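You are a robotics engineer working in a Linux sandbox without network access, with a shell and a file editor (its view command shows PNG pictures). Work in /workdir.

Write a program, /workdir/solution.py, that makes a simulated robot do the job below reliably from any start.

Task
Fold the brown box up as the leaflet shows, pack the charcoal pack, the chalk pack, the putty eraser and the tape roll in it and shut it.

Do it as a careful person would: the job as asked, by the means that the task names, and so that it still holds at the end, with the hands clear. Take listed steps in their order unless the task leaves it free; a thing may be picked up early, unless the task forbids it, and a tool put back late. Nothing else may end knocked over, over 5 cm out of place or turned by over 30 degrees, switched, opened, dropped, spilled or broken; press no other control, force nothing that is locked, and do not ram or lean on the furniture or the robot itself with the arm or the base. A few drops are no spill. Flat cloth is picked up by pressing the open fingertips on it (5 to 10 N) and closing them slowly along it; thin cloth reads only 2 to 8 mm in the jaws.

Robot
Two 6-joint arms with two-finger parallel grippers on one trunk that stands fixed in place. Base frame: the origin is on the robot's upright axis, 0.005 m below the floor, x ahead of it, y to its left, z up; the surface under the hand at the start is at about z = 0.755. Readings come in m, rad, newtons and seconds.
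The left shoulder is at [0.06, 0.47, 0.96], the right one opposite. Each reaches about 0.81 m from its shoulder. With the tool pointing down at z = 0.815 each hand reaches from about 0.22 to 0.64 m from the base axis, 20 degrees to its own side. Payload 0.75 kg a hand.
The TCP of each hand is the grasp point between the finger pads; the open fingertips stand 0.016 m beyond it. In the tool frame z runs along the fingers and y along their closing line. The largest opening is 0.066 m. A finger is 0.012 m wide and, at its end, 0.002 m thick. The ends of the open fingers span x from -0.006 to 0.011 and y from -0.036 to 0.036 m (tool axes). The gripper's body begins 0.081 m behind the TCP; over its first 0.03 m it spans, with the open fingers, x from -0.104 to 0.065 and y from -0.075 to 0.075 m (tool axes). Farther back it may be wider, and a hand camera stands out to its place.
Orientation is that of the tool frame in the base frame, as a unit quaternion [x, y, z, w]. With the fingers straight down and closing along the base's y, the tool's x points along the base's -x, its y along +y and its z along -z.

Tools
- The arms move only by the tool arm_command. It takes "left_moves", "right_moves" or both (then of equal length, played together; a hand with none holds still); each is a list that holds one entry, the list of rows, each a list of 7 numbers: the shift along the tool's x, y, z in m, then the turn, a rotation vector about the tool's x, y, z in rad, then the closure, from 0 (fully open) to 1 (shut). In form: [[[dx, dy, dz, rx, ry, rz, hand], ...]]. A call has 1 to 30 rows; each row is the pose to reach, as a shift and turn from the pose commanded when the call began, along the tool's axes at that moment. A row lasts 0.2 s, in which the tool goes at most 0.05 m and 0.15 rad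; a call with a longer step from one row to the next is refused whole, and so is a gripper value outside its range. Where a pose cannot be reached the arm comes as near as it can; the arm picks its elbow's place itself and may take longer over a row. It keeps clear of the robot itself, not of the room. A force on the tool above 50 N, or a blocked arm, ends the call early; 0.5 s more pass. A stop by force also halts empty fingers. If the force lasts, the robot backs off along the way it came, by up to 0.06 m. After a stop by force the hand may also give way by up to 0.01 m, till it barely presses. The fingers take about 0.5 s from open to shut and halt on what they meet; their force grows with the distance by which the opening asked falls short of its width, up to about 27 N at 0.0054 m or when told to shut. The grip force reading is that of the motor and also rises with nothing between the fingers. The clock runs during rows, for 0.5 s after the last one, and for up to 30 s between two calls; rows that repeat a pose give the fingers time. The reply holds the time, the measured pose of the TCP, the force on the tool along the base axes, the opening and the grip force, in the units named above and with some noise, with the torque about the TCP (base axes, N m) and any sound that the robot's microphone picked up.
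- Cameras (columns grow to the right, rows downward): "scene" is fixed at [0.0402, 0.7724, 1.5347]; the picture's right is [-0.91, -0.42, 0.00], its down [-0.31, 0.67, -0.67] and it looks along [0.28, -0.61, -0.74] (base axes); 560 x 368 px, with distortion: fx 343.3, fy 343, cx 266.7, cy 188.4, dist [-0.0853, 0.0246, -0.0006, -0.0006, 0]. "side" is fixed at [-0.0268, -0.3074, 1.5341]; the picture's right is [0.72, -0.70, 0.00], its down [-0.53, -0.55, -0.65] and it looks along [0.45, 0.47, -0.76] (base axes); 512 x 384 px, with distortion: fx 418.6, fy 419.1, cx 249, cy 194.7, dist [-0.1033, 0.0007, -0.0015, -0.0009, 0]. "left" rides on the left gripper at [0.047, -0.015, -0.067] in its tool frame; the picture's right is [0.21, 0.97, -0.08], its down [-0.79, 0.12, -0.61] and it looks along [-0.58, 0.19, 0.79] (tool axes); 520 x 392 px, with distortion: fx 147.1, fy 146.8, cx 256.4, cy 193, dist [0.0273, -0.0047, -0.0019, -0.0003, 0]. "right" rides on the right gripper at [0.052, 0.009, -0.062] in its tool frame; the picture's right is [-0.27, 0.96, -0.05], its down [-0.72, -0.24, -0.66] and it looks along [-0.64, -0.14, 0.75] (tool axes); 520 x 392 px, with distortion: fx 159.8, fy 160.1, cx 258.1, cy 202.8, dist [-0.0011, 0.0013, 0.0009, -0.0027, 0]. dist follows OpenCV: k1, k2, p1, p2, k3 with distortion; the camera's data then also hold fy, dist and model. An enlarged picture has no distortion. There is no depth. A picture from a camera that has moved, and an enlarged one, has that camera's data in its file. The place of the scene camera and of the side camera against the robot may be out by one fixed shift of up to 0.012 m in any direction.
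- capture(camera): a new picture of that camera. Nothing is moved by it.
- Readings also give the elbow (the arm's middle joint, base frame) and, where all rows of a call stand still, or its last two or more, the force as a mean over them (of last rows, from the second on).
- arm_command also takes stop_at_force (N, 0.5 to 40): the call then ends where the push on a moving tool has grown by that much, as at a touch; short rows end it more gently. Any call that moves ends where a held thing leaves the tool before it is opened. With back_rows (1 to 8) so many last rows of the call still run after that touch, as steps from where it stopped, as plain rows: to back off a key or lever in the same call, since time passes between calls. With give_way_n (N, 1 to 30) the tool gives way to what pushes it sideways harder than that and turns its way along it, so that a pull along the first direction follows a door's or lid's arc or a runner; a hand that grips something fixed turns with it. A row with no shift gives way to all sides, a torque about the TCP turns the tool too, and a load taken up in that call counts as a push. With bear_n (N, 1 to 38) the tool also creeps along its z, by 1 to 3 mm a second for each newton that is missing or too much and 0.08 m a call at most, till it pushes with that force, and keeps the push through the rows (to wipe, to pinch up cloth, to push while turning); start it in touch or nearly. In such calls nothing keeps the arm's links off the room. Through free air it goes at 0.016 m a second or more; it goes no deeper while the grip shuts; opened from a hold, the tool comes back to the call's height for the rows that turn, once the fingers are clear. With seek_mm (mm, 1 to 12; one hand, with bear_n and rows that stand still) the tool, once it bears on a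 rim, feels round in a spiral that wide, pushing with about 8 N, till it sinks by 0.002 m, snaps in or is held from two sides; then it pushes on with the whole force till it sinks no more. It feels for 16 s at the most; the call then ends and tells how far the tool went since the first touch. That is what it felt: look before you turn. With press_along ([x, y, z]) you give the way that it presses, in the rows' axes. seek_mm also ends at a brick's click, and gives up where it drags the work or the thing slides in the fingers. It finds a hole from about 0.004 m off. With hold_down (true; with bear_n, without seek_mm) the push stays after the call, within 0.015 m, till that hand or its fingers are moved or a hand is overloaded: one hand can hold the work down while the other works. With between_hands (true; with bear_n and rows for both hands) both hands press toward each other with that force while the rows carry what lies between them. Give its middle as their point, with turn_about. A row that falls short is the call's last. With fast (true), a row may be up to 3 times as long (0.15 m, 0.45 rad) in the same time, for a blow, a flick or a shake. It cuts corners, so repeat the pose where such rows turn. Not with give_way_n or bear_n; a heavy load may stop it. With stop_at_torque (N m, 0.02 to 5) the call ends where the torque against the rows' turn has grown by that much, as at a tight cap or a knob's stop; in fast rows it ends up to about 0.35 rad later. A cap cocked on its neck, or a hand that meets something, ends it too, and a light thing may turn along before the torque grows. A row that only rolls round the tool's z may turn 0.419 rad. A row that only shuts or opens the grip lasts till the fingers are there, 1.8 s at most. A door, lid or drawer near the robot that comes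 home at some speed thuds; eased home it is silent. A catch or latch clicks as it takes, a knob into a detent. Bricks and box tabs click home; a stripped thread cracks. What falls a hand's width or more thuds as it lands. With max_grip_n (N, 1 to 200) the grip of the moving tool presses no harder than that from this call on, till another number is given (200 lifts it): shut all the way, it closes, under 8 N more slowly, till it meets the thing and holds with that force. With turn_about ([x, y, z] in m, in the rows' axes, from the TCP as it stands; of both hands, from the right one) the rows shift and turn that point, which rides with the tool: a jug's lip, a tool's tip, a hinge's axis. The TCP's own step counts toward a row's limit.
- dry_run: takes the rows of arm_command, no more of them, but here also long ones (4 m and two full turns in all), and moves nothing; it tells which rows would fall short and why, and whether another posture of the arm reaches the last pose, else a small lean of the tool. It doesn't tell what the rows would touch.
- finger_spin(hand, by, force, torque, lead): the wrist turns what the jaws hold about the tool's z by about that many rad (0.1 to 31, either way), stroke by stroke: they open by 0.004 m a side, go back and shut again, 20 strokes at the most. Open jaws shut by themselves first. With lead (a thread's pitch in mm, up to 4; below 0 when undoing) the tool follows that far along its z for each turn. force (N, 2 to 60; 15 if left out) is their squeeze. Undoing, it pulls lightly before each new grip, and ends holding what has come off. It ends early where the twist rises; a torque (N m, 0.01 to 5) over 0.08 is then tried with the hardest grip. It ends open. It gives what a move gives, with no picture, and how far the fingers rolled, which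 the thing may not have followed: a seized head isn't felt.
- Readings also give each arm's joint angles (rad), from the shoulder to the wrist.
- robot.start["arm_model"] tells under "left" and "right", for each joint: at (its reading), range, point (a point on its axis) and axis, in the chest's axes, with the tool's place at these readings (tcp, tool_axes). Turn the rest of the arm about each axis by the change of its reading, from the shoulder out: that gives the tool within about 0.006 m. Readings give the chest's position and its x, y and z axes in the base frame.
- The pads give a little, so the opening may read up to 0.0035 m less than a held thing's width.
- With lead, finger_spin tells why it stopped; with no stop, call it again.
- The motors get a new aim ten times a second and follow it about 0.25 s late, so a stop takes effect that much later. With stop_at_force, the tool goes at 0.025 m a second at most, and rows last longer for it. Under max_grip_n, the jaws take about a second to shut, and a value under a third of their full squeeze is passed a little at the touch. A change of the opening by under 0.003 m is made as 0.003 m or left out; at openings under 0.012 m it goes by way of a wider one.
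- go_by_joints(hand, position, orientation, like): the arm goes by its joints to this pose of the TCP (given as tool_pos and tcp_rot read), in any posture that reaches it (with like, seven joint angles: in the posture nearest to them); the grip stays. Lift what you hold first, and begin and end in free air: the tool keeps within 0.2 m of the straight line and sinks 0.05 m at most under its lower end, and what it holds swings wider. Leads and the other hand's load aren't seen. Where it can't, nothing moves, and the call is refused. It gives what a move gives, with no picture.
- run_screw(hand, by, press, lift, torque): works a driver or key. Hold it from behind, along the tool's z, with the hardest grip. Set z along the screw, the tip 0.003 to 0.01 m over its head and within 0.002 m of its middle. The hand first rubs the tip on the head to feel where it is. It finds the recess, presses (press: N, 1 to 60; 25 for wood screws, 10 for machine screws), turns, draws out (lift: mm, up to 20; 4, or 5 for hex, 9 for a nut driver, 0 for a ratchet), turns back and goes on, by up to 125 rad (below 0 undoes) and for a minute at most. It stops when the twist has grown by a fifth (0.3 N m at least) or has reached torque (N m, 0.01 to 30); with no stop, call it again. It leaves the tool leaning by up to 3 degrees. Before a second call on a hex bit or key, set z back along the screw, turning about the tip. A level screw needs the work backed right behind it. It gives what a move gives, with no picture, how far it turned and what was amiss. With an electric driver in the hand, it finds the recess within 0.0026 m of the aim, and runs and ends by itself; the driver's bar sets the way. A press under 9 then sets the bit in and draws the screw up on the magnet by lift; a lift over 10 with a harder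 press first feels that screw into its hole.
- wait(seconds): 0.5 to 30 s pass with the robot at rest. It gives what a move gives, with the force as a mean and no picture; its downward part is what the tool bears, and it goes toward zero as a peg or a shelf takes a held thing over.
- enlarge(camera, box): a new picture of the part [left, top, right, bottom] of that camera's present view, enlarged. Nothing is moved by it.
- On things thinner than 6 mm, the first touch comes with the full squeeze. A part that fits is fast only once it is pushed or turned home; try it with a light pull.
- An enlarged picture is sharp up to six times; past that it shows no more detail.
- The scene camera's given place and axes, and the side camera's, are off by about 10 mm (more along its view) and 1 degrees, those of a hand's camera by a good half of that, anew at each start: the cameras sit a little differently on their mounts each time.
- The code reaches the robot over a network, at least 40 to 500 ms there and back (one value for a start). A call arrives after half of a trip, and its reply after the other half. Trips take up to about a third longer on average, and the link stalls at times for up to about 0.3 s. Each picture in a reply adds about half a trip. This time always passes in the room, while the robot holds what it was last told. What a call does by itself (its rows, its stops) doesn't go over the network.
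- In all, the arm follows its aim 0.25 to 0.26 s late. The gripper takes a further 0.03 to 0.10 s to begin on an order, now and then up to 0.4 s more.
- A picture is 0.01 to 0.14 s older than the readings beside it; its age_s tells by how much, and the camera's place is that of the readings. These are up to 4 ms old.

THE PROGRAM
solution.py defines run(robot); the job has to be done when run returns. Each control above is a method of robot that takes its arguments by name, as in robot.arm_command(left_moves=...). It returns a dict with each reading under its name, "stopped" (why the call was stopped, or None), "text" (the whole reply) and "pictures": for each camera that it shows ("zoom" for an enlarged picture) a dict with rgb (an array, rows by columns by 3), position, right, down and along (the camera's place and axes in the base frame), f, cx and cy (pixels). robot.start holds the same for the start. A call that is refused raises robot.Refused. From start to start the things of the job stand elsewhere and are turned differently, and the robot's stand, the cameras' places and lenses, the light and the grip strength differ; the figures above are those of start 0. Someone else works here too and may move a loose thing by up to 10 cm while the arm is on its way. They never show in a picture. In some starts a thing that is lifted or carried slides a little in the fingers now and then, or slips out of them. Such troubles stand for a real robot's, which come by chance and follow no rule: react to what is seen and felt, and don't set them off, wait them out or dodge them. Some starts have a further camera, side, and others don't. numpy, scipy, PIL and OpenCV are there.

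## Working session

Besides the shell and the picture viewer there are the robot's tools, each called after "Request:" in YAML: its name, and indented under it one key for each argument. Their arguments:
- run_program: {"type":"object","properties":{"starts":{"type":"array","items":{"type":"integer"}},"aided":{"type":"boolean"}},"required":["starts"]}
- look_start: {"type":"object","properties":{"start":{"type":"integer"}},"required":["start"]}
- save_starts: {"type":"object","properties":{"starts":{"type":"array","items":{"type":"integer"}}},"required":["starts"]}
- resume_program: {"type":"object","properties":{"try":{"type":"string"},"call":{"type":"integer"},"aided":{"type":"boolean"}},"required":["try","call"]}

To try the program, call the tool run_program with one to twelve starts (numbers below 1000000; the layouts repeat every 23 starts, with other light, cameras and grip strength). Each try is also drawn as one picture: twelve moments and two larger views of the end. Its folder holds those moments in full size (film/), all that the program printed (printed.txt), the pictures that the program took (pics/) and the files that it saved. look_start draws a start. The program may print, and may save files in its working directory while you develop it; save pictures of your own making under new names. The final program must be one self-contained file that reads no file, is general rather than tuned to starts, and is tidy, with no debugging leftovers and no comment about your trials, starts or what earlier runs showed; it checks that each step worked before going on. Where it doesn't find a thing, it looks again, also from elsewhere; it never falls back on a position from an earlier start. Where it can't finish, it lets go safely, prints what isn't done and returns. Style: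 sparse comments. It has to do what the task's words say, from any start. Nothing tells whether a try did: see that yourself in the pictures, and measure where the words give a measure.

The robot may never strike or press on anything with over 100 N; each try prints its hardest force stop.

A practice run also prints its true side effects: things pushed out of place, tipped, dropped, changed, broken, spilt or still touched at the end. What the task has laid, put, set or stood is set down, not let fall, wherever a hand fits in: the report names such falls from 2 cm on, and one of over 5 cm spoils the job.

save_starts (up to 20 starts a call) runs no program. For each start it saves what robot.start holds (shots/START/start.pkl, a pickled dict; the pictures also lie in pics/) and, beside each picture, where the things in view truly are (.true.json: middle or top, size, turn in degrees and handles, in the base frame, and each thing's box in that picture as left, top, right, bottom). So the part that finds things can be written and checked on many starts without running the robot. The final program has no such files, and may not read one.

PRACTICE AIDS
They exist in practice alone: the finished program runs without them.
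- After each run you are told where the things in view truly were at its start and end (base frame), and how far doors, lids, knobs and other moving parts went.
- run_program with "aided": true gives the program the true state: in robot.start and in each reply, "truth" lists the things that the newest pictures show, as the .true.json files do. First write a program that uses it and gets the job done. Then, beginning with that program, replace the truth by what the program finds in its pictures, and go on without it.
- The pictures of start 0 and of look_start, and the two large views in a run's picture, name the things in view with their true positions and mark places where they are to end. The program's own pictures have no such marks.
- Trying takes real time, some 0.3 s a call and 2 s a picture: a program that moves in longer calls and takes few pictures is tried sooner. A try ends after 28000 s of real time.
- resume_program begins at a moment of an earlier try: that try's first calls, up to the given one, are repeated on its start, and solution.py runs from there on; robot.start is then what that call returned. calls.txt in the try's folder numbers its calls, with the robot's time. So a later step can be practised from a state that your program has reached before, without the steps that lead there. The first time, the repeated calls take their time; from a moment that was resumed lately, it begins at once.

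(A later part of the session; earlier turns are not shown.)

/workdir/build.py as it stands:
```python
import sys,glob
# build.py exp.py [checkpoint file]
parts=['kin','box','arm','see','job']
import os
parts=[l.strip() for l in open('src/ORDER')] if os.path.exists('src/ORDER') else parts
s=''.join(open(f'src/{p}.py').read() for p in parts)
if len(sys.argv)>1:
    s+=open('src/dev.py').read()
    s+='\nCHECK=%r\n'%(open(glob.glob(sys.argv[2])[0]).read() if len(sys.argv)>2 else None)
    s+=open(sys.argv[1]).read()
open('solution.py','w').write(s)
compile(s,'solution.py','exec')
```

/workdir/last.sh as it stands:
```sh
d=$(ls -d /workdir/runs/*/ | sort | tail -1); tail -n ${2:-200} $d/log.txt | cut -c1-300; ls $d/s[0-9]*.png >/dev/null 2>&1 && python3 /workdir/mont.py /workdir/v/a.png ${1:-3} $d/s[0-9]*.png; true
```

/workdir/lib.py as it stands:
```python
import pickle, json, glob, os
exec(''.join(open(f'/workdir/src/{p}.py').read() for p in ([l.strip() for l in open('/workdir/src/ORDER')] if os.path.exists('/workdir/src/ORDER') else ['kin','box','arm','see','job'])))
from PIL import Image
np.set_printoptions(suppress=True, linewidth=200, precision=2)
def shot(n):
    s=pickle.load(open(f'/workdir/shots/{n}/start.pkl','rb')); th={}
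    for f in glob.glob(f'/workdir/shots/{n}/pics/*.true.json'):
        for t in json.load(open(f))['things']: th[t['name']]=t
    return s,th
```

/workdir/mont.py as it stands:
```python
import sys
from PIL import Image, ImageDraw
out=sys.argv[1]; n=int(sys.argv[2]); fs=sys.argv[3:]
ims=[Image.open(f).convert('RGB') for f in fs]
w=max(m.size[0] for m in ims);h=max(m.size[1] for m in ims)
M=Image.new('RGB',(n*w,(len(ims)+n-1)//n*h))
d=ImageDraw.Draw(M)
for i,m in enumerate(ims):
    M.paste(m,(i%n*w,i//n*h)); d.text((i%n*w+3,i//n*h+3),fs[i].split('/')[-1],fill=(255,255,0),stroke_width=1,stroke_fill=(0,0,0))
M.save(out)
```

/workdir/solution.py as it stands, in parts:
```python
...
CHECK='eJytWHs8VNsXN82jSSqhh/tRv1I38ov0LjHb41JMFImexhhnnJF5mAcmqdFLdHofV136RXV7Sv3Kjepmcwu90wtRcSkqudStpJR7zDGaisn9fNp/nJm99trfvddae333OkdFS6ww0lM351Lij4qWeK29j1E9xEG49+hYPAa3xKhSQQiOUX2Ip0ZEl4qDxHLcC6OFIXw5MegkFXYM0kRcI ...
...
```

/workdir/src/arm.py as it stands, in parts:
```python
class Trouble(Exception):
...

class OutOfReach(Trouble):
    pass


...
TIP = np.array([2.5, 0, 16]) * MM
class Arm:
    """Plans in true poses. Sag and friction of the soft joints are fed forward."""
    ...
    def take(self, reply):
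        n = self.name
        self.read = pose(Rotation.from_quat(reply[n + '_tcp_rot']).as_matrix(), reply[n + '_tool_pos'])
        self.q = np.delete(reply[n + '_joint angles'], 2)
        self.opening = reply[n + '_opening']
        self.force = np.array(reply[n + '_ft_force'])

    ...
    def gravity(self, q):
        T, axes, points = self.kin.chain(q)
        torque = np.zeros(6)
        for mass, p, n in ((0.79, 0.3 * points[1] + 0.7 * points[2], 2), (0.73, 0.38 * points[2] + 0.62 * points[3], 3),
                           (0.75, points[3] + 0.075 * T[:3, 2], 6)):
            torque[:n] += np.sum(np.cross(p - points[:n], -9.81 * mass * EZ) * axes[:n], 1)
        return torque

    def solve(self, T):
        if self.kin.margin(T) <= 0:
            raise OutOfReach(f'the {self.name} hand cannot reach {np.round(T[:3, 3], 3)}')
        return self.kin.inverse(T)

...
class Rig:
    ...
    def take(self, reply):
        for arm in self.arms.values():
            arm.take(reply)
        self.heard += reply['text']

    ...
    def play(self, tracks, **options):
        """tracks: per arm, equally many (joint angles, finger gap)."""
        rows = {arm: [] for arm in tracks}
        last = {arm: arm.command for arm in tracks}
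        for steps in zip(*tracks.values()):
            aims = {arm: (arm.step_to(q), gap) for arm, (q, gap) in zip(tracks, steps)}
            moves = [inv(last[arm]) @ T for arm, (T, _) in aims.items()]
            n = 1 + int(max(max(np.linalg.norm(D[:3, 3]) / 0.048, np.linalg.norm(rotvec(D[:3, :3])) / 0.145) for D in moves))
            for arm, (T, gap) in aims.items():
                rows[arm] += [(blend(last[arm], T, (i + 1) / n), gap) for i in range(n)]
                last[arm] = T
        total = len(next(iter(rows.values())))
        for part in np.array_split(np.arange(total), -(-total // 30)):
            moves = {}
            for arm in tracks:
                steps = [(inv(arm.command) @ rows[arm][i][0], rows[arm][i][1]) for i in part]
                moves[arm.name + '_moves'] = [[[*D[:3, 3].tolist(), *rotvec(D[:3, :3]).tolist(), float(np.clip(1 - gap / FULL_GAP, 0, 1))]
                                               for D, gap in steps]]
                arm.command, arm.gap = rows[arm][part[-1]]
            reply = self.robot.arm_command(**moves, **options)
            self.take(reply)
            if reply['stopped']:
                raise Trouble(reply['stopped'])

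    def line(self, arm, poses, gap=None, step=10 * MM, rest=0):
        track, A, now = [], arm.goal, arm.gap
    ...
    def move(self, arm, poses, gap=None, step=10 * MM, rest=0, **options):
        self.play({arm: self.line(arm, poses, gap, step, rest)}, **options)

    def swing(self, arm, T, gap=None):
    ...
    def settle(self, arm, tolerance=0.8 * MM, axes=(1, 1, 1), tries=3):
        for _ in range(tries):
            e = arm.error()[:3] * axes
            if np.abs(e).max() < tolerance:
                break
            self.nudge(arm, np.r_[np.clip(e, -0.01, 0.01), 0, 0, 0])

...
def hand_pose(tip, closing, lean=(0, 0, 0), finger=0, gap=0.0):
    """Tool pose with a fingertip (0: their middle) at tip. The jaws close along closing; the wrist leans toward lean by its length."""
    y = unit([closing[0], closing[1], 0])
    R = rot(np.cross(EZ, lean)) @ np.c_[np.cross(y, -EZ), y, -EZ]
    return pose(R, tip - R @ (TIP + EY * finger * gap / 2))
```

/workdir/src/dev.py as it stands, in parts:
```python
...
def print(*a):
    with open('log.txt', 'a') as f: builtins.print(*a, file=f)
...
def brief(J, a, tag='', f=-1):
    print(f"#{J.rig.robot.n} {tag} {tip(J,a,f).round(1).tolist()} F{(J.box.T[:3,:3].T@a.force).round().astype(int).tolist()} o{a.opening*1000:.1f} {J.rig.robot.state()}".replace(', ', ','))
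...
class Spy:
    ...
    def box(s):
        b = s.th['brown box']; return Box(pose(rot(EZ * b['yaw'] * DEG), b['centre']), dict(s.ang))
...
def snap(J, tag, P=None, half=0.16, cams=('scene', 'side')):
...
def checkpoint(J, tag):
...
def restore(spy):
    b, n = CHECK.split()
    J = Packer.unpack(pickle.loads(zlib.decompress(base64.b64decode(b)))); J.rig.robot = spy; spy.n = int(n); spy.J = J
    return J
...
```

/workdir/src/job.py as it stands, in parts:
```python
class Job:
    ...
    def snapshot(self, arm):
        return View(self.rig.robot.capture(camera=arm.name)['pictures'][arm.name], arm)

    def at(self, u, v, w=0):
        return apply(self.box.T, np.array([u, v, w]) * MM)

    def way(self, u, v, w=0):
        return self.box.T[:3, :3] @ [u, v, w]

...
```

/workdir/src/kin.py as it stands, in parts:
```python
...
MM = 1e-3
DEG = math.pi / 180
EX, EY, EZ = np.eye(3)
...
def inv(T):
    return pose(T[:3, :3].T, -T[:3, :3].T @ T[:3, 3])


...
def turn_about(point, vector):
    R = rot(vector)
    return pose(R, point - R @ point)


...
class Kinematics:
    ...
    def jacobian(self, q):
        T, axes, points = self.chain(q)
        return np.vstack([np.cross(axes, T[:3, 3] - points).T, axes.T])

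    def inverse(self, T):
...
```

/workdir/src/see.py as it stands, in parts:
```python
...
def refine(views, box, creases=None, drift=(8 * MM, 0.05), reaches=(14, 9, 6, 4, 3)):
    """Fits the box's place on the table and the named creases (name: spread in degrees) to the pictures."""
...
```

```bash
cd /workdir && ./last.sh 2
```

```text
#29 hover [-1,-2,2,0,-5,0] in[-89.2,0.2,11.6] g0.0 [-139.1,0.3,9.6] F[3,-2,6] o50.0 box [425,55,745] -12 t0 
#31 w5 [-2,-1,2,4,-2,-4] in[-88.6,-0.3,4.9] g0.0 [-138.6,-0.3,2.7] F[-10,12,6] o50.0 box [425,55,745] -12 t0 
#32 w3 [-1,-2,3,4,-2,-3] in[-88.2,-0.2,2.7] g0.1 [-138.2,-0.2,0.5] F[-11,12,5] o50.0 box [425,55,745] -12 t0 
#33 w2 [-2,0,1,5,3,-6] in[-87.6,-0.9,2.6] g0.1 [-137.6,-0.9,0.2] F[-7,7,5] o50.0 box [425,55,745] -12 t0 
#34 w1.5 [-2,2,1,5,2,-6] in[-87.6,-0.9,2.6] g0.1 [-137.6,-0.9,0.2] F[-6,8,5] o50.0 box [425,55,745] -12 t0 
#35 press [-2,-1,4,7,-3,-7] in[-87.9,-0.6,2.1] g0.3 [-137.9,-0.7,-0.3] F[-9,9,10] o50.0 box [425,55,745] -12 t0 
#36 press [-2,-1,4,7,-2,-7] in[-87.9,-0.6,2.0] g0.3 [-137.9,-0.7,-0.4] F[5,-6,16] o50.0 box [425,55,745] -12 t0 
#40 squeeze [-2,1,-1,5,2,-6] in[-88.0,-0.5,2.1] g8.4 [-137.0,-0.5,-0.3] F[-5,3,16] o49.0 box [425,55,745] -12 t0 
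#41 roll2 [-3,2,-3,2,4,-5] in[-88.0,-0.6,1.9] g8.1 [-137.0,-0.7,3.4] F[-9,7,14] o49.0 box [425,55,745] -12 t0 s-=5
#42 roll6 [-3,1,1,5,-1,-7] in[-88.0,-0.6,2.3] g7.3 [-136.4,-0.7,7.2] F[-10,8,16] o48.6 box [425,55,745] -12 t0 s-=10
#43 roll10 [-3,5,-6,5,7,-4] in[-88.0,-0.4,2.3] g7.1 [-135.5,-0.3,10.4] F[-10,8,17] o48.2 box [425,55,745] -12 t0 s-=14
#44 roll15 [0,0,3,-1,-3,0] in[-87.7,-0.6,2.2] g9.1 [-134.3,-0.6,14.7] F[-3,1,19] o48.2 box [425,55,745] -12 t0 s-=20
#45 roll20 [-2,5,-4,3,6,0] in[-87.7,-0.7,2.4] g7.6 [-132.8,-0.6,18.4] F[-17,13,19] o47.9 box [425,55,745] -12 t0 s-=25
#46 roll25 [0,6,-6,-2,9,0] in[-87.9,-0.7,2.5] g8.5 [-130.8,-0.7,22.2] F[-18,12,20] o47.2 box [425,55,745] -12 t0 s-=30
#47 roll30 [0,12,-18,-1,21,2] in[-87.7,-0.7,2.4] g7.7 [-128.8,-0.6,25.4] F[-20,15,21] o47.2 box [425,55,745] -12 t0 s-=35
#48 roll35 [0,7,-8,0,12,0] in[-87.4,-0.9,2.7] g8.2 [-125.7,-0.9,29.0] F[-23,16,22] o46.4 box [425,55,745] -12 t0 s-=41
#49 roll40 [0,3,1,1,6,-1] in[-87.2,-1.1,2.7] g9.0 [-122.7,-1.1,32.1] F[-26,19,25] o46.1 box [425,55,745] -12 t0 s-=47
```

View /workdir/v/a.png

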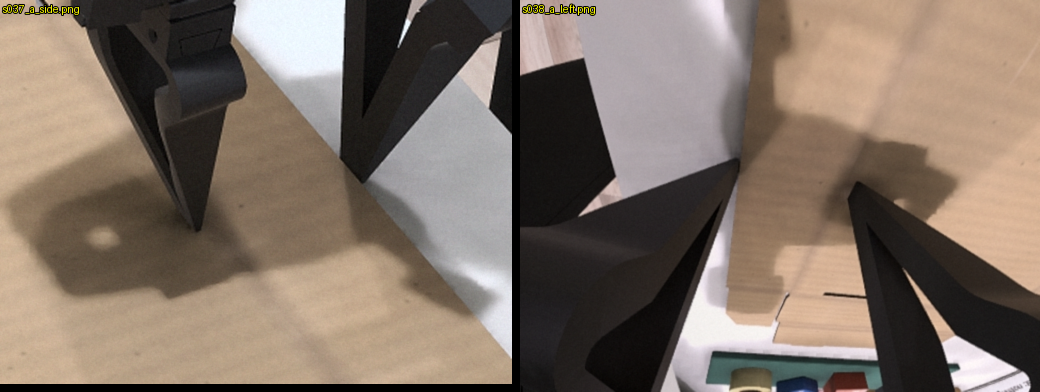

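```bash
cd /workdir && cat >> src/dev.py <<'E'
def run(robot):
    import traceback
    spy = Spy(robot)
    J = restore(spy) if CHECK else Job(spy)
    spy.J = J
    try: experiment(J, J.rig, J.rig.left, J.rig.right, spy)
    except Exception: print(traceback.format_exc()[-700:])
    pickle.dump(spy.rec, open('rec.pkl', 'wb'))
    checkpoint(J, 'end')
E
cat > src/e2.py <<'E'
def experiment(J,rig,L,R,spy):
    L.preload=np.zeros(6);R.preload=np.zeros(6)
    dq=lambda: ((L.aim-L.kin.inverse(L.tool))*1000).round().astype(int).tolist()
    def P(u,w,t,g): return hand_pose(J.at(-u,0,w),J.way(1,0),J.way(t,0)*DEG,+1,g*MM)
    def b(tag): brief(J,L,f'{tag} g{spy.last["left_grip_force"]}',1)
    def pressed(poses,gap,F,**k):
        tr=[]
        for T in poses:
            q=L.solve(T)
            L.preload=L.kin.jacobian(q).T@np.r_[F,np.cross(T[:3,:3]@(TIP+EY*L.opening/2),F)]/L.STIFFNESS
            tr+=[(q,gap*MM)]*2
        rig.play({L:tr},**k)
    g=50
    rig.swing(L,P(88.5,50,-2.5,g),g*MM); rig.move(L,[P(88.5,12,-2.5,g)]); rig.settle(L)
    J.box=refine([J.snapshot(L)],J.box)
    rig.move(L,[P(88.5,1.5,-2.5,g)],step=3*MM)
    F=-14*EZ
    pressed([P(88.5,1.5,-2.5,g)],g,F); b('press')
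    pressed([P(88.5,1.5,-2.5,48)]*2,0,F,max_grip_n=9); b('squeeze')
    for ts in ((2,6,10,15),(20,25,30),(35,40)):
        pressed([P(88.5,1.5,t,47) for t in ts],0,F); b(f'roll{ts}')
    pressed([P(88.5,1.5,t,47) for t in (35,30,26)],0,F/2); b('unroll')
    rig.move(L,[P(88.5,4,26,54)],54*MM,rest=2); b('off')
    rig.move(L,[P(88.5,4,-3,50)],50*MM); b('upright')
    checkpoint(J,'o')
    for g in (44,40,36,32,28,24,18,12,8,4):
        pressed([P(88.5,1.5,-3,g)],g,F/3,max_grip_n=12); b(f'close{g}')
    rig.move(L,[P(80,10,0,30)],30*MM,rest=2); b('open')
    for t in (10,20,30):
        rig.move(L,[P(89.5,12,0,4)],4*MM,rest=2); b('fork')
        T=turn_about(J.at(-91.5,0,0),J.way(0,t)*DEG)@P(89.5,12,0,4)
        rig.move(L,[T],step=4*MM,rest=2); b(f'over{t}')
        rig.move(L,[P(76,12,0,36)],36*MM,rest=2); b('open')
    spy.wait(seconds=30); b('waited')
    snap(J,'b',J.at(-110,0),0.16,('side','left'))
E
python3 build.py src/e2.py 'runs/005*/ck_cal.txt'
```

```text
(no output)
```

Request:
resume_program:
  try: "005_start2"
  call: 27
  aided: true

```text
start 2: the program ran to its end; ended at 78 s after 10 calls; force stops 0; side effects: none; picture: runs/010_start2/film.png
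truly, at the start (base frame, m): brown box middle [0.425, 0.055, 0.745], turned -12.0 degrees; charcoal pack middle [0.48, -0.273, 0.76], turned 85.0 degrees; brown box inside top [0.426, 0.057, 0.746], turned -12.0 degrees; chalk pack middle [0.393, -0.245, 0.76], turned -92.0 degrees; putty eraser middle [0.332, -0.24, 0.759], turned -142.0 degrees; tape roll middle [0.276, -0.197, 0.76], turned 174.0 degrees; brown box left side middle [0.314, 0.078, 0.745], turned to 0.0 degrees (shut 90.0, open 0.0); brown box left front ear middle [0.289, -0.041, 0.745], turned to -0.0 degrees (shut 90.0, open 0.0); brown box front wall middle [0.401, -0.062, 0.745], turned to -0.0 degrees (shut 90.0, open 0.0); brown box wall top middle [0.396, -0.087, 0.745], turned to 0.0 degrees (shut 90.0, open 0.0); brown box inner wall middle [0.391, -0.112, 0.745], turned to 0.0 degrees (shut 90.0, open 0.0); brown box left back ear middle [0.338, 0.194, 0.745], turned to 0.0 degrees (shut 90.0, open 0.0); brown box back wall middle [0.45, 0.172, 0.745], turned to -0.0 degrees (shut 90.0, open 0.0); brown box right side middle [0.537, 0.032, 0.745], turned to 0.0 degrees (shut 90.0, open 0.0); red drape middle [0.322, -0.421, 0.762], its own corners [[0.293, -0.4, 0.744], [0.235, -0.459, 0.76], [0.382, -0.494, 0.744], [0.361, -0.339, 0.744]], 28% lying open; brown box right front ear middle [0.512, -0.087, 0.745], turned to -0.0 degrees (shut 90.0, open 0.0)
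truly, at the end (base frame, m): brown box middle [0.428, 0.055, 0.745], turned -11.0 degrees; charcoal pack middle [0.48, -0.273, 0.76], turned 85.0 degrees; brown box inside top [0.428, 0.056, 0.746], turned -11.0 degrees; chalk pack middle [0.393, -0.245, 0.76], turned -92.0 degrees; putty eraser middle [0.332, -0.24, 0.759], turned -142.0 degrees; tape roll middle [0.276, -0.197, 0.76], turned 174.0 degrees; brown box left side middle [0.317, 0.077, 0.752], turned to 19.2 degrees (shut 90.0, open 0.0); brown box left front ear middle [0.293, -0.042, 0.752], turned to 0.0 degrees (shut 90.0, open 0.0); brown box left back ear middle [0.341, 0.193, 0.752], turned to 0.0 degrees (shut 90.0, open 0.0); brown box front wall middle [0.404, -0.062, 0.745], turned to 0.0 degrees (shut 90.0, open 0.0); brown box back wall middle [0.452, 0.172, 0.745], turned to 0.0 degrees (shut 90.0, open 0.0); brown box wall top middle [0.399, -0.088, 0.745], turned to -0.0 degrees (shut 90.0, open 0.0); brown box inner wall middle [0.394, -0.112, 0.745], turned to -0.0 degrees (shut 90.0, open 0.0); brown box right side middle [0.54, 0.032, 0.745], turned to 0.0 degrees (shut 90.0, open 0.0); brown box left lid wing middle [0.373, 0.307, 0.745], turned to 0.0 degrees (shut 90.0, open 0.0); brown box right front ear middle [0.516, -0.087, 0.745], turned to 0.0 degrees (shut 90.0, open 0.0)
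truly, parts that move: brown box left side turns from 90 (shut) to 0 (open) degrees: 0 at the start, 0 to 46 on the way, 19.2 at the end; brown box left front ear turns from 90 (shut) to 0 (open) degrees: -0 at the start, -0 to -0 on the way, 0 at the end; brown box front wall turns from 90 (shut) to 0 (open) degrees: -0 at the start, -0 to -0 on the way, 0 at the end; brown box wall top turns from 90 (shut) to 0 (open) degrees: 0 at the start, 0 to 0 on the way, -0 at the end; brown box inner wall turns from 90 (shut) to 0 (open) degrees: 0 at the start, 0 to 0 on the way, -0 at the end; brown box left back ear turns from 90 (shut) to 0 (open) degrees: 0 at the start, 0 to 0 on the way, 0 at the end; brown box back wall turns from 90 (shut) to 0 (open) degrees: -0 at the start, -0 to -0 on the way, 0 at the end; brown box right side turns from 90 (shut) to 0 (open) degrees: 0 at the start, 0 to 0 on the way, 0 at the end
```

```bash
cd /workdir && ./last.sh 2
```

```text
#32 press g0.6 [-88.5,-0.7,2.0] F[-5,5,17] o50.0 box [425,55,745] -12 t0 
#33 squeeze g8.6 [-88.9,-0.4,1.9] F[-6,5,15] o48.2 box [425,55,745] -12 t0 
#34 roll(2,6,10,15) g8.4 [-88.5,-0.4,2.3] F[-14,10,18] o47.5 box [425,55,745] -12 t0 s-=20
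#35 roll(20,25,30) g7.5 [-88.4,-0.6,2.7] F[-22,15,21] o46.4 box [425,55,745] -12 t0 s-=35
#36 roll(35,40) g7.7 [-88.0,-0.8,2.8] F[-27,21,24] o45.4 box [425,55,745] -12 t0 s-=46
  #37 ! stopped in row 3 (left hand): the held thing left the tool; the commanded pose is now the measured one
Traceback (most recent call last):
  File "solution.py", line 714, in run
    try: experiment(J, J.rig, J.rig.left, J.rig.right, spy)
         ~~~~~~~~~~^^^^^^^^^^^^^^^^^^^^^^^^^^^^^^^^^^^^^^^^
  File "solution.py", line 741, in experiment
    pressed([P(88.5,1.5,t,47) for t in (35,30,26)],0,F/2); b('unroll')
    ~~~~~~~^^^^^^^^^^^^^^^^^^^^^^^^^^^^^^^^^^^^^^^^^^^^^^
  File "solution.py", line 731, in pressed
    rig.play({L:tr},**k)
    ~~~~~~~~^^^^^^^^^^^^
  File "solution.py", line 381, in play
    raise Trouble(reply['stopped'])
<run_path>.Trouble: stopped in row 3 (left hand): the held thing left the tool; the commanded pose is now the measured one

CHECKPOINT end call 37
```

```bash
cd /workdir && python3 - <<'E'
s=open('src/arm.py').read()
s=s.replace("""            if reply['stopped']:
                raise Trouble(reply['stopped'])""","""            if reply['stopped']:
                for arm in tracks:
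                    arm.command = arm.read
                raise Stopped(reply['stopped'])""").replace("""class OutOfReach""","""class Stopped(Trouble):
    pass


class OutOfReach""")
open('src/arm.py','w').write(s)
E
cat > src/e2.py <<'E'
def experiment(J,rig,L,R,spy):
    L.command=L.read
    def P(u,w,t,g): return hand_pose(J.at(-u,0,w),J.way(1,0),J.way(t,0)*DEG,+1,g*MM)
    def b(tag): brief(J,L,f'{tag} g{spy.last["left_grip_force"]}',1)
    play=rig.play
    def safe(*a,**k):
        try: play(*a,**k)
        except Stopped: play({x:t[-2:] for x,t in a[0].items()},**k)
    rig.play=safe
    def pressed(poses,gap,F,**k):
        tr=[]
        for T in poses:
            q=L.solve(T)
            L.preload=L.kin.jacobian(q).T@np.r_[F,np.cross(T[:3,:3]@(TIP+EY*L.opening/2),F)]/L.STIFFNESS
            tr+=[(q,gap*MM)]*2
        rig.play({L:tr},**k)
    F=-14*EZ
    try:
        rig.move(L,[P(88.5,10,26,60)],60*MM,rest=2); b('off')
        rig.move(L,[P(88.5,10,-3,54)],54*MM); b('upright')
        J.box=spy.box()
        for g in (50,44,40,36,32,28,24,18,12,8,4):
            pressed([P(88.5,1.5,-3,g)],g,F*.7,max_grip_n=15); b(f'close{g}')
            if L.opening>(g+3)*MM:
                g=L.opening/MM
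                pressed([P(88.5,1.5,t,g) for t in (2,6,10,15,20,25,30,35)],0,F,max_grip_n=9); b('roll')
                spy.wait(seconds=15); b('waited')
                rig.move(L,[P(88.5,3,35,g)],L.opening+4*MM,rest=2); b('loosen')
                rig.move(L,[P(88.5,3,-2,50)],50*MM,rest=2); b('unroll')
        rig.move(L,[P(86,10,0,50)],50*MM,step=2*MM,rest=2); b('open')
        for t,hold in ((0,20),(10,0),(20,0),(30,0),(30,20)):
            rig.move(L,[P(89.5,8,0,4)],4*MM,step=2*MM,rest=2); b('fork')
            T=turn_about(J.at(-91.5,0,0),J.way(0,t)*DEG)@P(89.5,8,0,4)
            rig.move(L,[T],step=4*MM,rest=2); b(f'over{t}')
            if hold: spy.wait(seconds=hold)
            rig.move(L,[P(86,10,0,50)],50*MM,step=2*MM,rest=2); b('open')
        spy.wait(seconds=30); b('waited')
        snap(J,'b',J.at(-110,0),0.16,('side','left'))
    finally: del rig.play
E
python3 build.py src/e2.py 'runs/010*/ck_end.txt'
```

```text
(no output)
```

Request:
resume_program:
  try: "010_start2"
  call: 37
  aided: true

```text
start 2: the program ran to its end; ended at 371 s after 59 calls; force stops 0; side effects: none; picture: runs/011_start2/film.png
truly, at the start (base frame, m): brown box middle [0.425, 0.055, 0.745], turned -12.0 degrees; charcoal pack middle [0.48, -0.273, 0.76], turned 85.0 degrees; brown box inside top [0.426, 0.057, 0.746], turned -12.0 degrees; chalk pack middle [0.393, -0.245, 0.76], turned -92.0 degrees; putty eraser middle [0.332, -0.24, 0.759], turned -142.0 degrees; tape roll middle [0.276, -0.197, 0.76], turned 174.0 degrees; brown box left side middle [0.314, 0.078, 0.745], turned to 0.0 degrees (shut 90.0, open 0.0); brown box left front ear middle [0.289, -0.041, 0.745], turned to -0.0 degrees (shut 90.0, open 0.0); brown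 box front wall middle [0.401, -0.062, 0.745], turned to -0.0 degrees (shut 90.0, open 0.0); brown box wall top middle [0.396, -0.087, 0.745], turned to 0.0 degrees (shut 90.0, open 0.0); brown box inner wall middle [0.391, -0.112, 0.745], turned to 0.0 degrees (shut 90.0, open 0.0); brown box left back ear middle [0.338, 0.194, 0.745], turned to 0.0 degrees (shut 90.0, open 0.0); brown box back wall middle [0.45, 0.172, 0.745], turned to -0.0 degrees (shut 90.0, open 0.0); brown box right side middle [0.537, 0.032, 0.745], turned to 0.0 degrees (shut 90.0, open 0.0); red drape middle [0.322, -0.421, 0.762], its own corners [[0.293, -0.4, 0.744], [0.235, -0.459, 0.76], [0.382, -0.494, 0.744], [0.361, -0.339, 0.744]], 28% lying open; brown box right front ear middle [0.512, -0.087, 0.745], turned to -0.0 degrees (shut 90.0, open 0.0)
truly, at the end (base frame, m): brown box middle [0.456, 0.031, 0.745], turned -9.0 degrees; charcoal pack middle [0.48, -0.273, 0.76], turned 85.0 degrees; brown box inside top [0.456, 0.033, 0.746], turned -9.0 degrees; chalk pack middle [0.393, -0.245, 0.76], turned -92.0 degrees; putty eraser middle [0.332, -0.24, 0.759], turned -142.0 degrees; tape roll middle [0.276, -0.197, 0.76], turned 174.0 degrees; brown box left side middle [0.349, 0.049, 0.76], turned to 42.6 degrees (shut 90.0, open 0.0); brown box left back ear middle [0.369, 0.166, 0.76], turned to -0.1 degrees (shut 90.0, open 0.0); brown box left front ear middle [0.329, -0.071, 0.76], turned to -0.1 degrees (shut 90.0, open 0.0); brown box back wall middle [0.475, 0.149, 0.745], turned to -0.0 degrees (shut 90.0, open 0.0); brown box front wall middle [0.436, -0.086, 0.745], turned to 0.0 degrees (shut 90.0, open 0.0); brown box wall top middle [0.432, -0.112, 0.745], turned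 to -0.0 degrees (shut 90.0, open 0.0); brown box left lid wing middle [0.392, 0.282, 0.745], turned to 0.1 degrees (shut 90.0, open 0.0); brown box inner wall middle [0.428, -0.137, 0.745], turned to 0.0 degrees (shut 90.0, open 0.0); brown box right side middle [0.569, 0.013, 0.745], turned to 0.5 degrees (shut 90.0, open 0.0); brown box lid middle [0.494, 0.261, 0.745], turned to 0.0 degrees (shut 90.0, open 0.0)
truly, parts that move: brown box left side turns from 90 (shut) to 0 (open) degrees: 0 at the start, 0 to 84.6 on the way, 42.6 at the end; brown box left front ear turns from 90 (shut) to 0 (open) degrees: -0 at the start, -0.1 to -0 on the way, -0.1 at the end; brown box front wall turns from 90 (shut) to 0 (open) degrees: -0 at the start, -0 to 0.1 on the way, 0 at the end; brown box wall top turns from 90 (shut) to 0 (open) degrees: 0 at the start, 0 to 0 on the way, -0 at the end; brown box inner wall turns from 90 (shut) to 0 (open) degrees: 0 at the start, 0 to 0 on the way, 0 at the end; brown box left back ear turns from 90 (shut) to 0 (open) degrees: 0 at the start, -0.1 to 0 on the way, -0.1 at the end; brown box back wall turns from 90 (shut) to 0 (open) degrees: -0 at the start, -0.1 to -0 on the way, -0 at the end; brown box right side turns from 90 (shut) to 0 (open) degrees: 0 at the start, 0 to 0.5 on the way, 0.5 at the end
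```

```bash
cd /workdir && ./last.sh 2
```

```text
#38 off g0.1 [-85.7,-3.4,21.1] F[22,-16,-7] o60.1 box [434,54,745] -10 t0 s-=18
#39 upright g0.0 [-83.3,-3.0,20.5] F[14,-14,-6] o54.4 box [434,54,745] -10 t0 s-=18
#40 close50 g0.0 [-89.8,4.3,1.6] F[-13,12,6] o50.0 box [434,54,745] -10 t0 s-=18
#41 close44 g0.5 [-90.6,4.0,1.5] F[-13,13,5] o44.3 box [433,54,745] -10 t0 s-=18
  #42 ! stopped in row 2 (left hand): the held thing left the tool; the commanded pose is now the measured one
#43 close40 g18.2 [-92.2,2.5,1.9] F[-6,5,10] o38.9 box [437,53,745] -10 t0 s-=19
#44 close36 g5.0 [-91.8,1.8,2.2] F[-13,12,7] o38.2 box [438,53,745] -10 t0 s-=20
#45 close32 g7.7 [-91.8,0.6,3.1] F[-14,11,10] o35.6 box [440,52,745] -10 t0 s-=21
#46 roll g8.7 [-82.7,-3.5,6.8] F[-23,16,14] o33.8 box [446,47,745] -10 t0 s-=58
#47 waited g7.8 [-82.7,-3.5,6.8] F[-23,16,14] o33.8 box [446,47,745] -10 t0 s-=58
#48 loosen g0.0 [-84.6,-2.2,11.8] F[0,0,-7] o38.2 box [447,47,745] -10 t0 s-=32
#49 unroll g0.1 [-84.4,-4.3,13.0] F[14,-13,-7] o51.1 box [447,47,745] -10 t0 s-=32
#50 close28 g5.0 [-88.4,-1.6,5.4] F[-12,11,8] o30.6 box [445,47,745] -10 t0 s-=27
#51 close24 g12.0 [-89.6,-1.6,6.2] F[-14,12,9] o28.8 box [445,47,745] -10 t0 s-=29
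#52 roll g8.1 [-80.3,-4.8,11.0] F[-20,16,18] o27.7 box [449,44,745] -9 t0 s-=65
#53 waited g8.1 [-80.3,-4.8,11.0] F[-20,16,18] o27.7 box [449,44,745] -9 t0 s-=65
#54 loosen g4.1 [-83.0,-2.5,11.9] F[12,-10,-9] o33.8 box [447,47,747] -9 t1 s-=54
#55 unroll g0.0 [-84.4,-3.2,13.6] F[14,-15,-7] o49.7 box [447,47,745] -9 t0 s-=37
#56 close18 g11.5 [-86.0,0.6,6.3] F[-15,13,10] o28.4 box [447,47,745] -9 t0 s-=32
#57 roll g7.9 [-78.5,-1.8,10.0] F[-20,18,18] o27.4 box [449,45,745] -9 t0 s-=69
#58 waited g7.6 [-78.5,-1.8,10.0] F[-20,18,18] o27.4 box [449,44,745] -9 t0 s-=69
#59 loosen g3.6 [-79.8,-2.5,14.6] F[26,-19,-9] o33.5 box [449,45,749] -9 t2 s-=57
#60 unroll g0.0 [-84.5,-3.5,14.0] F[13,-14,-8] o50.0 box [447,45,745] -9 t0 s-=39
#61 close12 g14.0 [-82.1,2.5,3.8] F[-13,13,11] o30.2 box [446,45,745] -9 t0 s-=38
#62 roll g7.7 [-79.5,0.7,6.8] F[-19,17,15] o26.3 box [446,44,745] -9 t0 s-=77
#63 waited g8.1 [-79.5,0.7,6.8] F[-19,17,15] o26.3 box [446,43,745] -9 t0 s-=77
#64 loosen g2.5 [-83.7,-0.6,14.9] F[1,0,-7] o30.6 box [443,43,749] -9 t2 s-=68
#65 unroll g0.1 [-84.9,-3.5,13.5] F[11,-11,-6] o49.7 box [444,42,745] -9 t0 s-=44
#66 close8 g12.0 [-84.2,1.6,5.9] F[-15,12,15] o24.1 box [445,42,745] -9 t0 s-=47
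#67 roll g7.7 [-79.0,-1.3,7.7] F[-20,17,16] o22.3 box [445,40,745] -9 t0 s-=84
#68 waited g7.7 [-79.0,-1.3,7.7] F[-20,17,16] o22.3 box [445,40,745] -9 t0 s-=85
#69 loosen g2.6 [-83.1,-2.6,14.9] F[3,-2,-8] o25.9 box [443,39,748] -9 t1 s-=75
#70 unroll g0.0 [-85.4,-3.5,13.8] F[11,-10,-7] o50.0 box [449,39,745] -8 t0 s-=49
#71 close4 g9.4 [-79.6,1.0,3.2] F[-10,11,12] o26.6 box [447,39,745] -8 t0 s-=46
#72 roll g8.3 [-77.8,0.4,4.9] F[-18,17,12] o24.1 box [447,39,745] -8 t0 s-=84
#73 waited g7.9 [-77.8,0.4,4.9] F[-18,17,12] o24.1 box [446,39,745] -8 t0 s-=84
#74 loosen g2.0 [-82.4,-0.5,14.9] F[1,1,-8] o28.8 box [442,38,750] -8 t2 s-=73
#75 unroll g0.0 [-85.0,-3.3,14.4] F[14,-14,-8] o50.0 box [447,38,745] -8 t0 s-=49
#76 open g0.0 [-82.8,-4.2,20.5] F[-13,12,3] o50.0 box [447,38,745] -8 t0 s-=49
#77 fork g7.3 [-83.1,-5.8,20.5] F[-6,5,8] o12.6 box [455,36,745] -8 t0 s-=53
#78 over0 g7.7 [-83.1,-5.8,20.5] F[-6,5,8] o12.6 box [455,36,745] -8 t0 s-=53
#80 open g0.1 [-82.4,-3.9,20.7] F[15,-15,-7] o50.0 box [455,36,745] -8 t0 s-=49
#81 fork g8.7 [-84.1,-5.3,20.7] F[-12,10,7] o12.6 box [456,35,745] -8 t0 s-=50
#82 over10 g7.3 [-79.8,-5.3,23.3] F[-17,15,8] o12.2 box [456,35,745] -8 t0 s-=61
#83 open g0.1 [-82.4,-4.2,19.9] F[14,-15,-8] o50.0 box [456,35,745] -8 t0 s-=48
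#84 fork g7.3 [-82.1,-5.2,21.2] F[-12,9,6] o12.2 box [458,33,745] -8 t0 s-=50
#85 over20 g7.6 [-74.5,-5.1,25.4] F[-16,13,9] o12.2 box [458,33,745] -8 t0 s-=68
#86 open g0.0 [-82.6,-3.0,20.6] F[14,-14,-7] o49.7 box [458,33,745] -9 t0 s-=45
#87 fork g7.5 [-82.5,-4.8,21.2] F[-5,4,7] o12.2 box [459,32,745] -8 t0 s-=48
#88 over30 g7.8 [-71.0,-4.8,27.0] F[-17,15,12] o12.2 box [459,32,745] -8 t0 s-=75
#89 open g0.0 [-82.0,-2.9,21.3] F[15,-15,-6] o50.0 box [456,32,745] -9 t0 s-=43
#90 fork g8.8 [-81.9,-5.3,21.6] F[-17,13,9] o12.2 box [460,31,745] -9 t0 s-=48
#91 over30 g8.0 [-69.9,-5.1,27.0] F[-16,14,10] o12.2 box [460,31,745] -9 t0 s-=75
#93 open g0.0 [-82.0,-3.8,20.9] F[14,-15,-7] o50.8 box [456,31,745] -9 t0 s-=43
#94 waited g0.1 [-82.0,-3.8,20.9] F[14,-15,-7] o50.8 box [456,31,745] -9 t0 s-=43
CHECKPOINT end call 96
```

```bash
cd /workdir && cat src/e1.py | head -50; cat > a7.py <<'E'
from lib import *
s,log=pickle.load(open('runs/004_start2/log.pkl','rb'))
print(type(log[0]), log[0].keys() if isinstance(log[0],dict) else [type(x) for x in log[0]])
E
python3 a7.py
```

```text
import pickle,time
def run(robot):
    S=robot.start
    b=[t for t in S['truth'] if t['name']=='brown box'][0]
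    c=np.array(b['centre']);rng=np.random.default_rng(1)
    D=np.diag([-1.,1,-1]);log=[]
    for h in ('left','right'):
        K=Kinematics(S['arm_model'][h],S['chest position'])
        T0=pose(D,np.array(S[h+'_tool_pos']));T0[2,3]=1.0
        r=robot.go_by_joints(hand=h,position=list(T0[:3,3]),orientation=[0,1,0,0])
        cmd=T0
        def go(q,grip,pic,hold=0,slow=1):
            nonlocal cmd
            q0=K.inverse(cmd);T=K.forward(q)
            n=int(max(np.abs(q-q0).sum()/0.14,np.linalg.norm(T[:3,3]-cmd[:3,3])/0.03))*slow+slow
            Ts=[K.forward(q0+(q-q0)*(i+1)/n) for i in range(n)]+[T]*hold
            for i in range(0,len(Ts),30):
                rows=[[*(inv(cmd)@t)[:3,3],*rotvec((inv(cmd)@t)[:3,:3]),grip] for t in Ts[i:i+30]]
                t0=time.time()
                r=robot.arm_command(**{h+'_moves':[np.array(rows).tolist()]});cmd=Ts[i:i+30][-1]
                if r['stopped']: print(r['text'])
            e=dict(h=h,q=q,q0=q0,r={k:v for k,v in r.items() if k!='truth'},n=n,hold=hold,dt=time.time()-t0)
            if pic: e['pic']=robot.capture(camera=h)['pictures'][h]
            log.append(e)
        for k in range(30 if h=='left' else 14):
            for tr in range(5000):
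                p=c+rng.uniform([-0.1,-0.15,0.06],[0.05,0.2,0.18]) if h=='left' else c+rng.uniform([-0.1,-0.2,0.07],[0.05,0.05,0.18])
                R=rot(np.r_[rng.uniform(-0.6,0.6,2),0])@rot(EZ*rng.uniform(-2,2))@D
                T=pose(R,p)
                if K.margin(T)>0.25 and R[0,2]>-0.25: break
            else: continue
            q=K.inverse(T);g=rng.choice([0,0,1,0.5])
            go(q,g,True,hold=int(rng.choice([0,4])))
            if k%2==0:
                go(q+rng.normal(0,1,6)*[.03,.02,.03,.05,.05,.05],g,True,hold=int(rng.choice([0,4])))
                go(q,g,False)
                go(q,g,False,hold=5)
        go(K.inverse(pose(D,[0.3,0.45 if h=='left' else -0.4,1.05])),0,False)
    pickle.dump((S,log),open('log.pkl','wb'))
<class 'dict'> dict_keys(['h', 'q', 'q0', 'r', 'n', 'hold', 'dt', 'pic'])
```

```bash
cd /workdir && cat > a7.py <<'E'
from lib import *
for n in (2,8,18):
  s,log=pickle.load(open(f'runs/004_start{n}/log.pkl','rb'))
  for h in ('left','right'):
    a=Arm(h,s); D=[];T=[];G=[];W=[]
    for e in log:
        if e['h']!=h: continue
        r=e['r'];a.take(r);q=a.kin.inverse(a.read)
        tau=a.kin.jacobian(q).T@np.r_[r[h+'_ft_force'],r[h+'_moment']]
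        D.append(q-e['q']);T.append(tau);G.append(a.gravity(q));W.append(np.sign(e['q']-e['q0']) if np.abs(e['q']-e['q0']).max()>1e-3 else W[-1])
    D,T,G,W=map(np.array,(D,T,G,W))
    out=[]
    for j in range(6):
        A=np.c_[D[:,j],G[:,j],np.ones(len(D))]; x=np.linalg.lstsq(A,T[:,j],rcond=1e-6)[0]
        B=np.c_[W[:,j],W[:,j]*np.abs(G[:,j]),np.ones(len(D))]; y=np.linalg.lstsq(B,T[:,j],rcond=1e-6)[0]
        out.append(f'k{x[0]:.0f} g{x[1]:.2f} c{x[2]:.2f} r{(A@x-T[:,j]).std():.2f} fr{np.abs(T[:,j]).mean():.2f}/{(B@y-T[:,j]).std():.2f}')
    print(n,h,' | '.join(out))
E
python3 a7.py
```

```text
2 left k67 g0.00 c-0.09 r1.11 fr0.86/1.10 | k15 g-0.01 c0.82 r1.75 fr1.71/1.76 | k373 g1.59 c-7.08 r2.42 fr4.00/2.43 | k5 g0.23 c-0.02 r0.45 fr0.36/0.41 | k-135 g1.36 c-0.01 r2.72 fr2.51/2.60 | k1 g-0.00 c-0.00 r0.07 fr0.06/0.07
2 right k160 g0.00 c-0.22 r0.79 fr0.70/0.77 | k11 g-0.11 c1.24 r1.62 fr1.40/1.54 | k424 g-0.24 c-2.06 r2.32 fr3.41/1.72 | k27 g0.02 c0.09 r0.24 fr0.24/0.27 | k62 g-1.70 c0.05 r2.58 fr2.24/2.37 | k6 g0.00 c0.00 r0.05 fr0.04/0.05
8 left k48 g0.00 c-0.14 r1.13 fr0.87/1.12 | k17 g-0.01 c0.69 r1.78 fr1.72/1.75 | k525 g1.15 c-5.69 r1.82 fr4.20/2.07 | k14 g0.41 c0.06 r0.47 fr0.40/0.44 | k-51 g-1.61 c0.21 r2.85 fr2.52/2.67 | k0 g0.00 c0.01 r0.07 fr0.06/0.07
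8 right k125 g0.00 c-0.13 r0.74 fr0.66/0.68 | k12 g-0.04 c0.77 r1.96 fr1.73/1.94 | k429 g2.78 c-12.15 r2.31 fr3.97/2.73 | k0 g0.68 c0.03 r0.28 fr0.23/0.24 | k-105 g-1.10 c-0.12 r2.82 fr2.34/2.60 | k2 g0.00 c-0.01 r0.05 fr0.04/0.05
18 left k127 g0.00 c-0.01 r0.88 fr0.78/0.89 | k20 g0.02 c0.07 r1.70 fr1.50/1.55 | k392 g1.57 c-6.22 r1.96 fr3.75/1.53 | k2 g0.50 c-0.04 r0.38 fr0.32/0.37 | k-189 g5.97 c0.17 r2.14 fr2.04/2.14 | k1 g0.00 c-0.00 r0.09 fr0.07/0.08
18 right k12 g0.00 c0.08 r0.57 fr0.45/0.56 | k38 g0.45 c-3.15 r1.46 fr1.57/1.58 | k237 g12.95 c-44.43 r2.70 fr3.43/2.40 | k13 g1.08 c-0.01 r0.24 fr0.23/0.28 | k22 g-3.52 c0.62 r2.49 fr2.18/2.41 | k5 g0.00 c-0.00 r0.07 fr0.07/0.07
```

```bash
cd /workdir && cat > a7.py <<'E'
from lib import *
for n in (2,8,18):
  s,log=pickle.load(open(f'runs/004_start{n}/log.pkl','rb'))
  for h in ('left','right'):
   for mode in (6,3):
    a=Arm(h,s); A=[];F=[]
    for e in log:
        if e['h']!=h: continue
        r=e['r'];a.take(r);q=a.kin.inverse(a.read)
        Jm=a.kin.jacobian(q)
        M=np.linalg.inv(Jm.T)[:3] if mode==6 else np.linalg.pinv(Jm[:3].T)
        A.append(np.c_[M*(q-e['q']),(M*a.gravity(q))[:,1:5]]);F.append(r[h+'_ft_force'])
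    A=np.vstack(A);F=np.concatenate(F);x=np.linalg.lstsq(A,F,rcond=1e-9)[0]
    print(n,h,mode,x.round(2),(A@x-F).std().round(2),F.std().round(2))
E
python3 a7.py
```

```text
2 left 6 [ 79.7  154.46 100.85  37.97   3.19 -16.74  -0.4   -0.16  -1.09  -1.32] 4.7 9.58
2 left 3 [112.28 135.76 523.76 417.09 115.35  -0.    -0.33  -0.74 -14.33   1.02] 5.5 9.58
2 right 6 [ 121.65  157.26  121.11 -180.29  -45.97  -86.36   -0.43   -0.26   -2.64    1.69] 3.34 8.58
2 right 3 [139.23 167.64 507.66 165.96 194.11  -0.    -0.46  -0.97   1.63  -2.14] 4.77 8.58
8 left 6 [ 47.71 145.21 225.   -48.67 -26.82  13.3   -0.35  -0.21   5.43   2.89] 2.61 9.66
8 left 3 [ 71.66 129.62 653.83 138.26  98.66  -0.    -0.29  -0.64  -7.44  -4.83] 4.72 9.66
8 right 6 [  95.68  139.83  162.89   99.7  -102.76  -61.09   -0.32   -0.23    6.03   -0.03] 3.69 9.6
8 right 3 [137.05 167.25 619.21 764.72 196.34   0.    -0.45  -1.14 -16.72   0.31] 4.9 9.6
18 left 6 [ 54.13 136.85 170.35   9.03 -26.25 -17.9   -0.33  -0.14   2.4    0.31] 3.47 8.16
18 left 3 [ 88.9  121.22 458.88 149.88  46.5   -0.    -0.29  -0.55  -0.89   0.83] 4.58 8.16
18 right 6 [ 55.67 180.8   82.98 -30.84 -78.59   1.41  -0.42   0.14   1.15   5.01] 3.75 8.57
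18 right 3 [ 72.56 177.06 486.48 150.64 407.96   0.    -0.49  -0.53  -6.19  -5.86] 5.06 8.57
```

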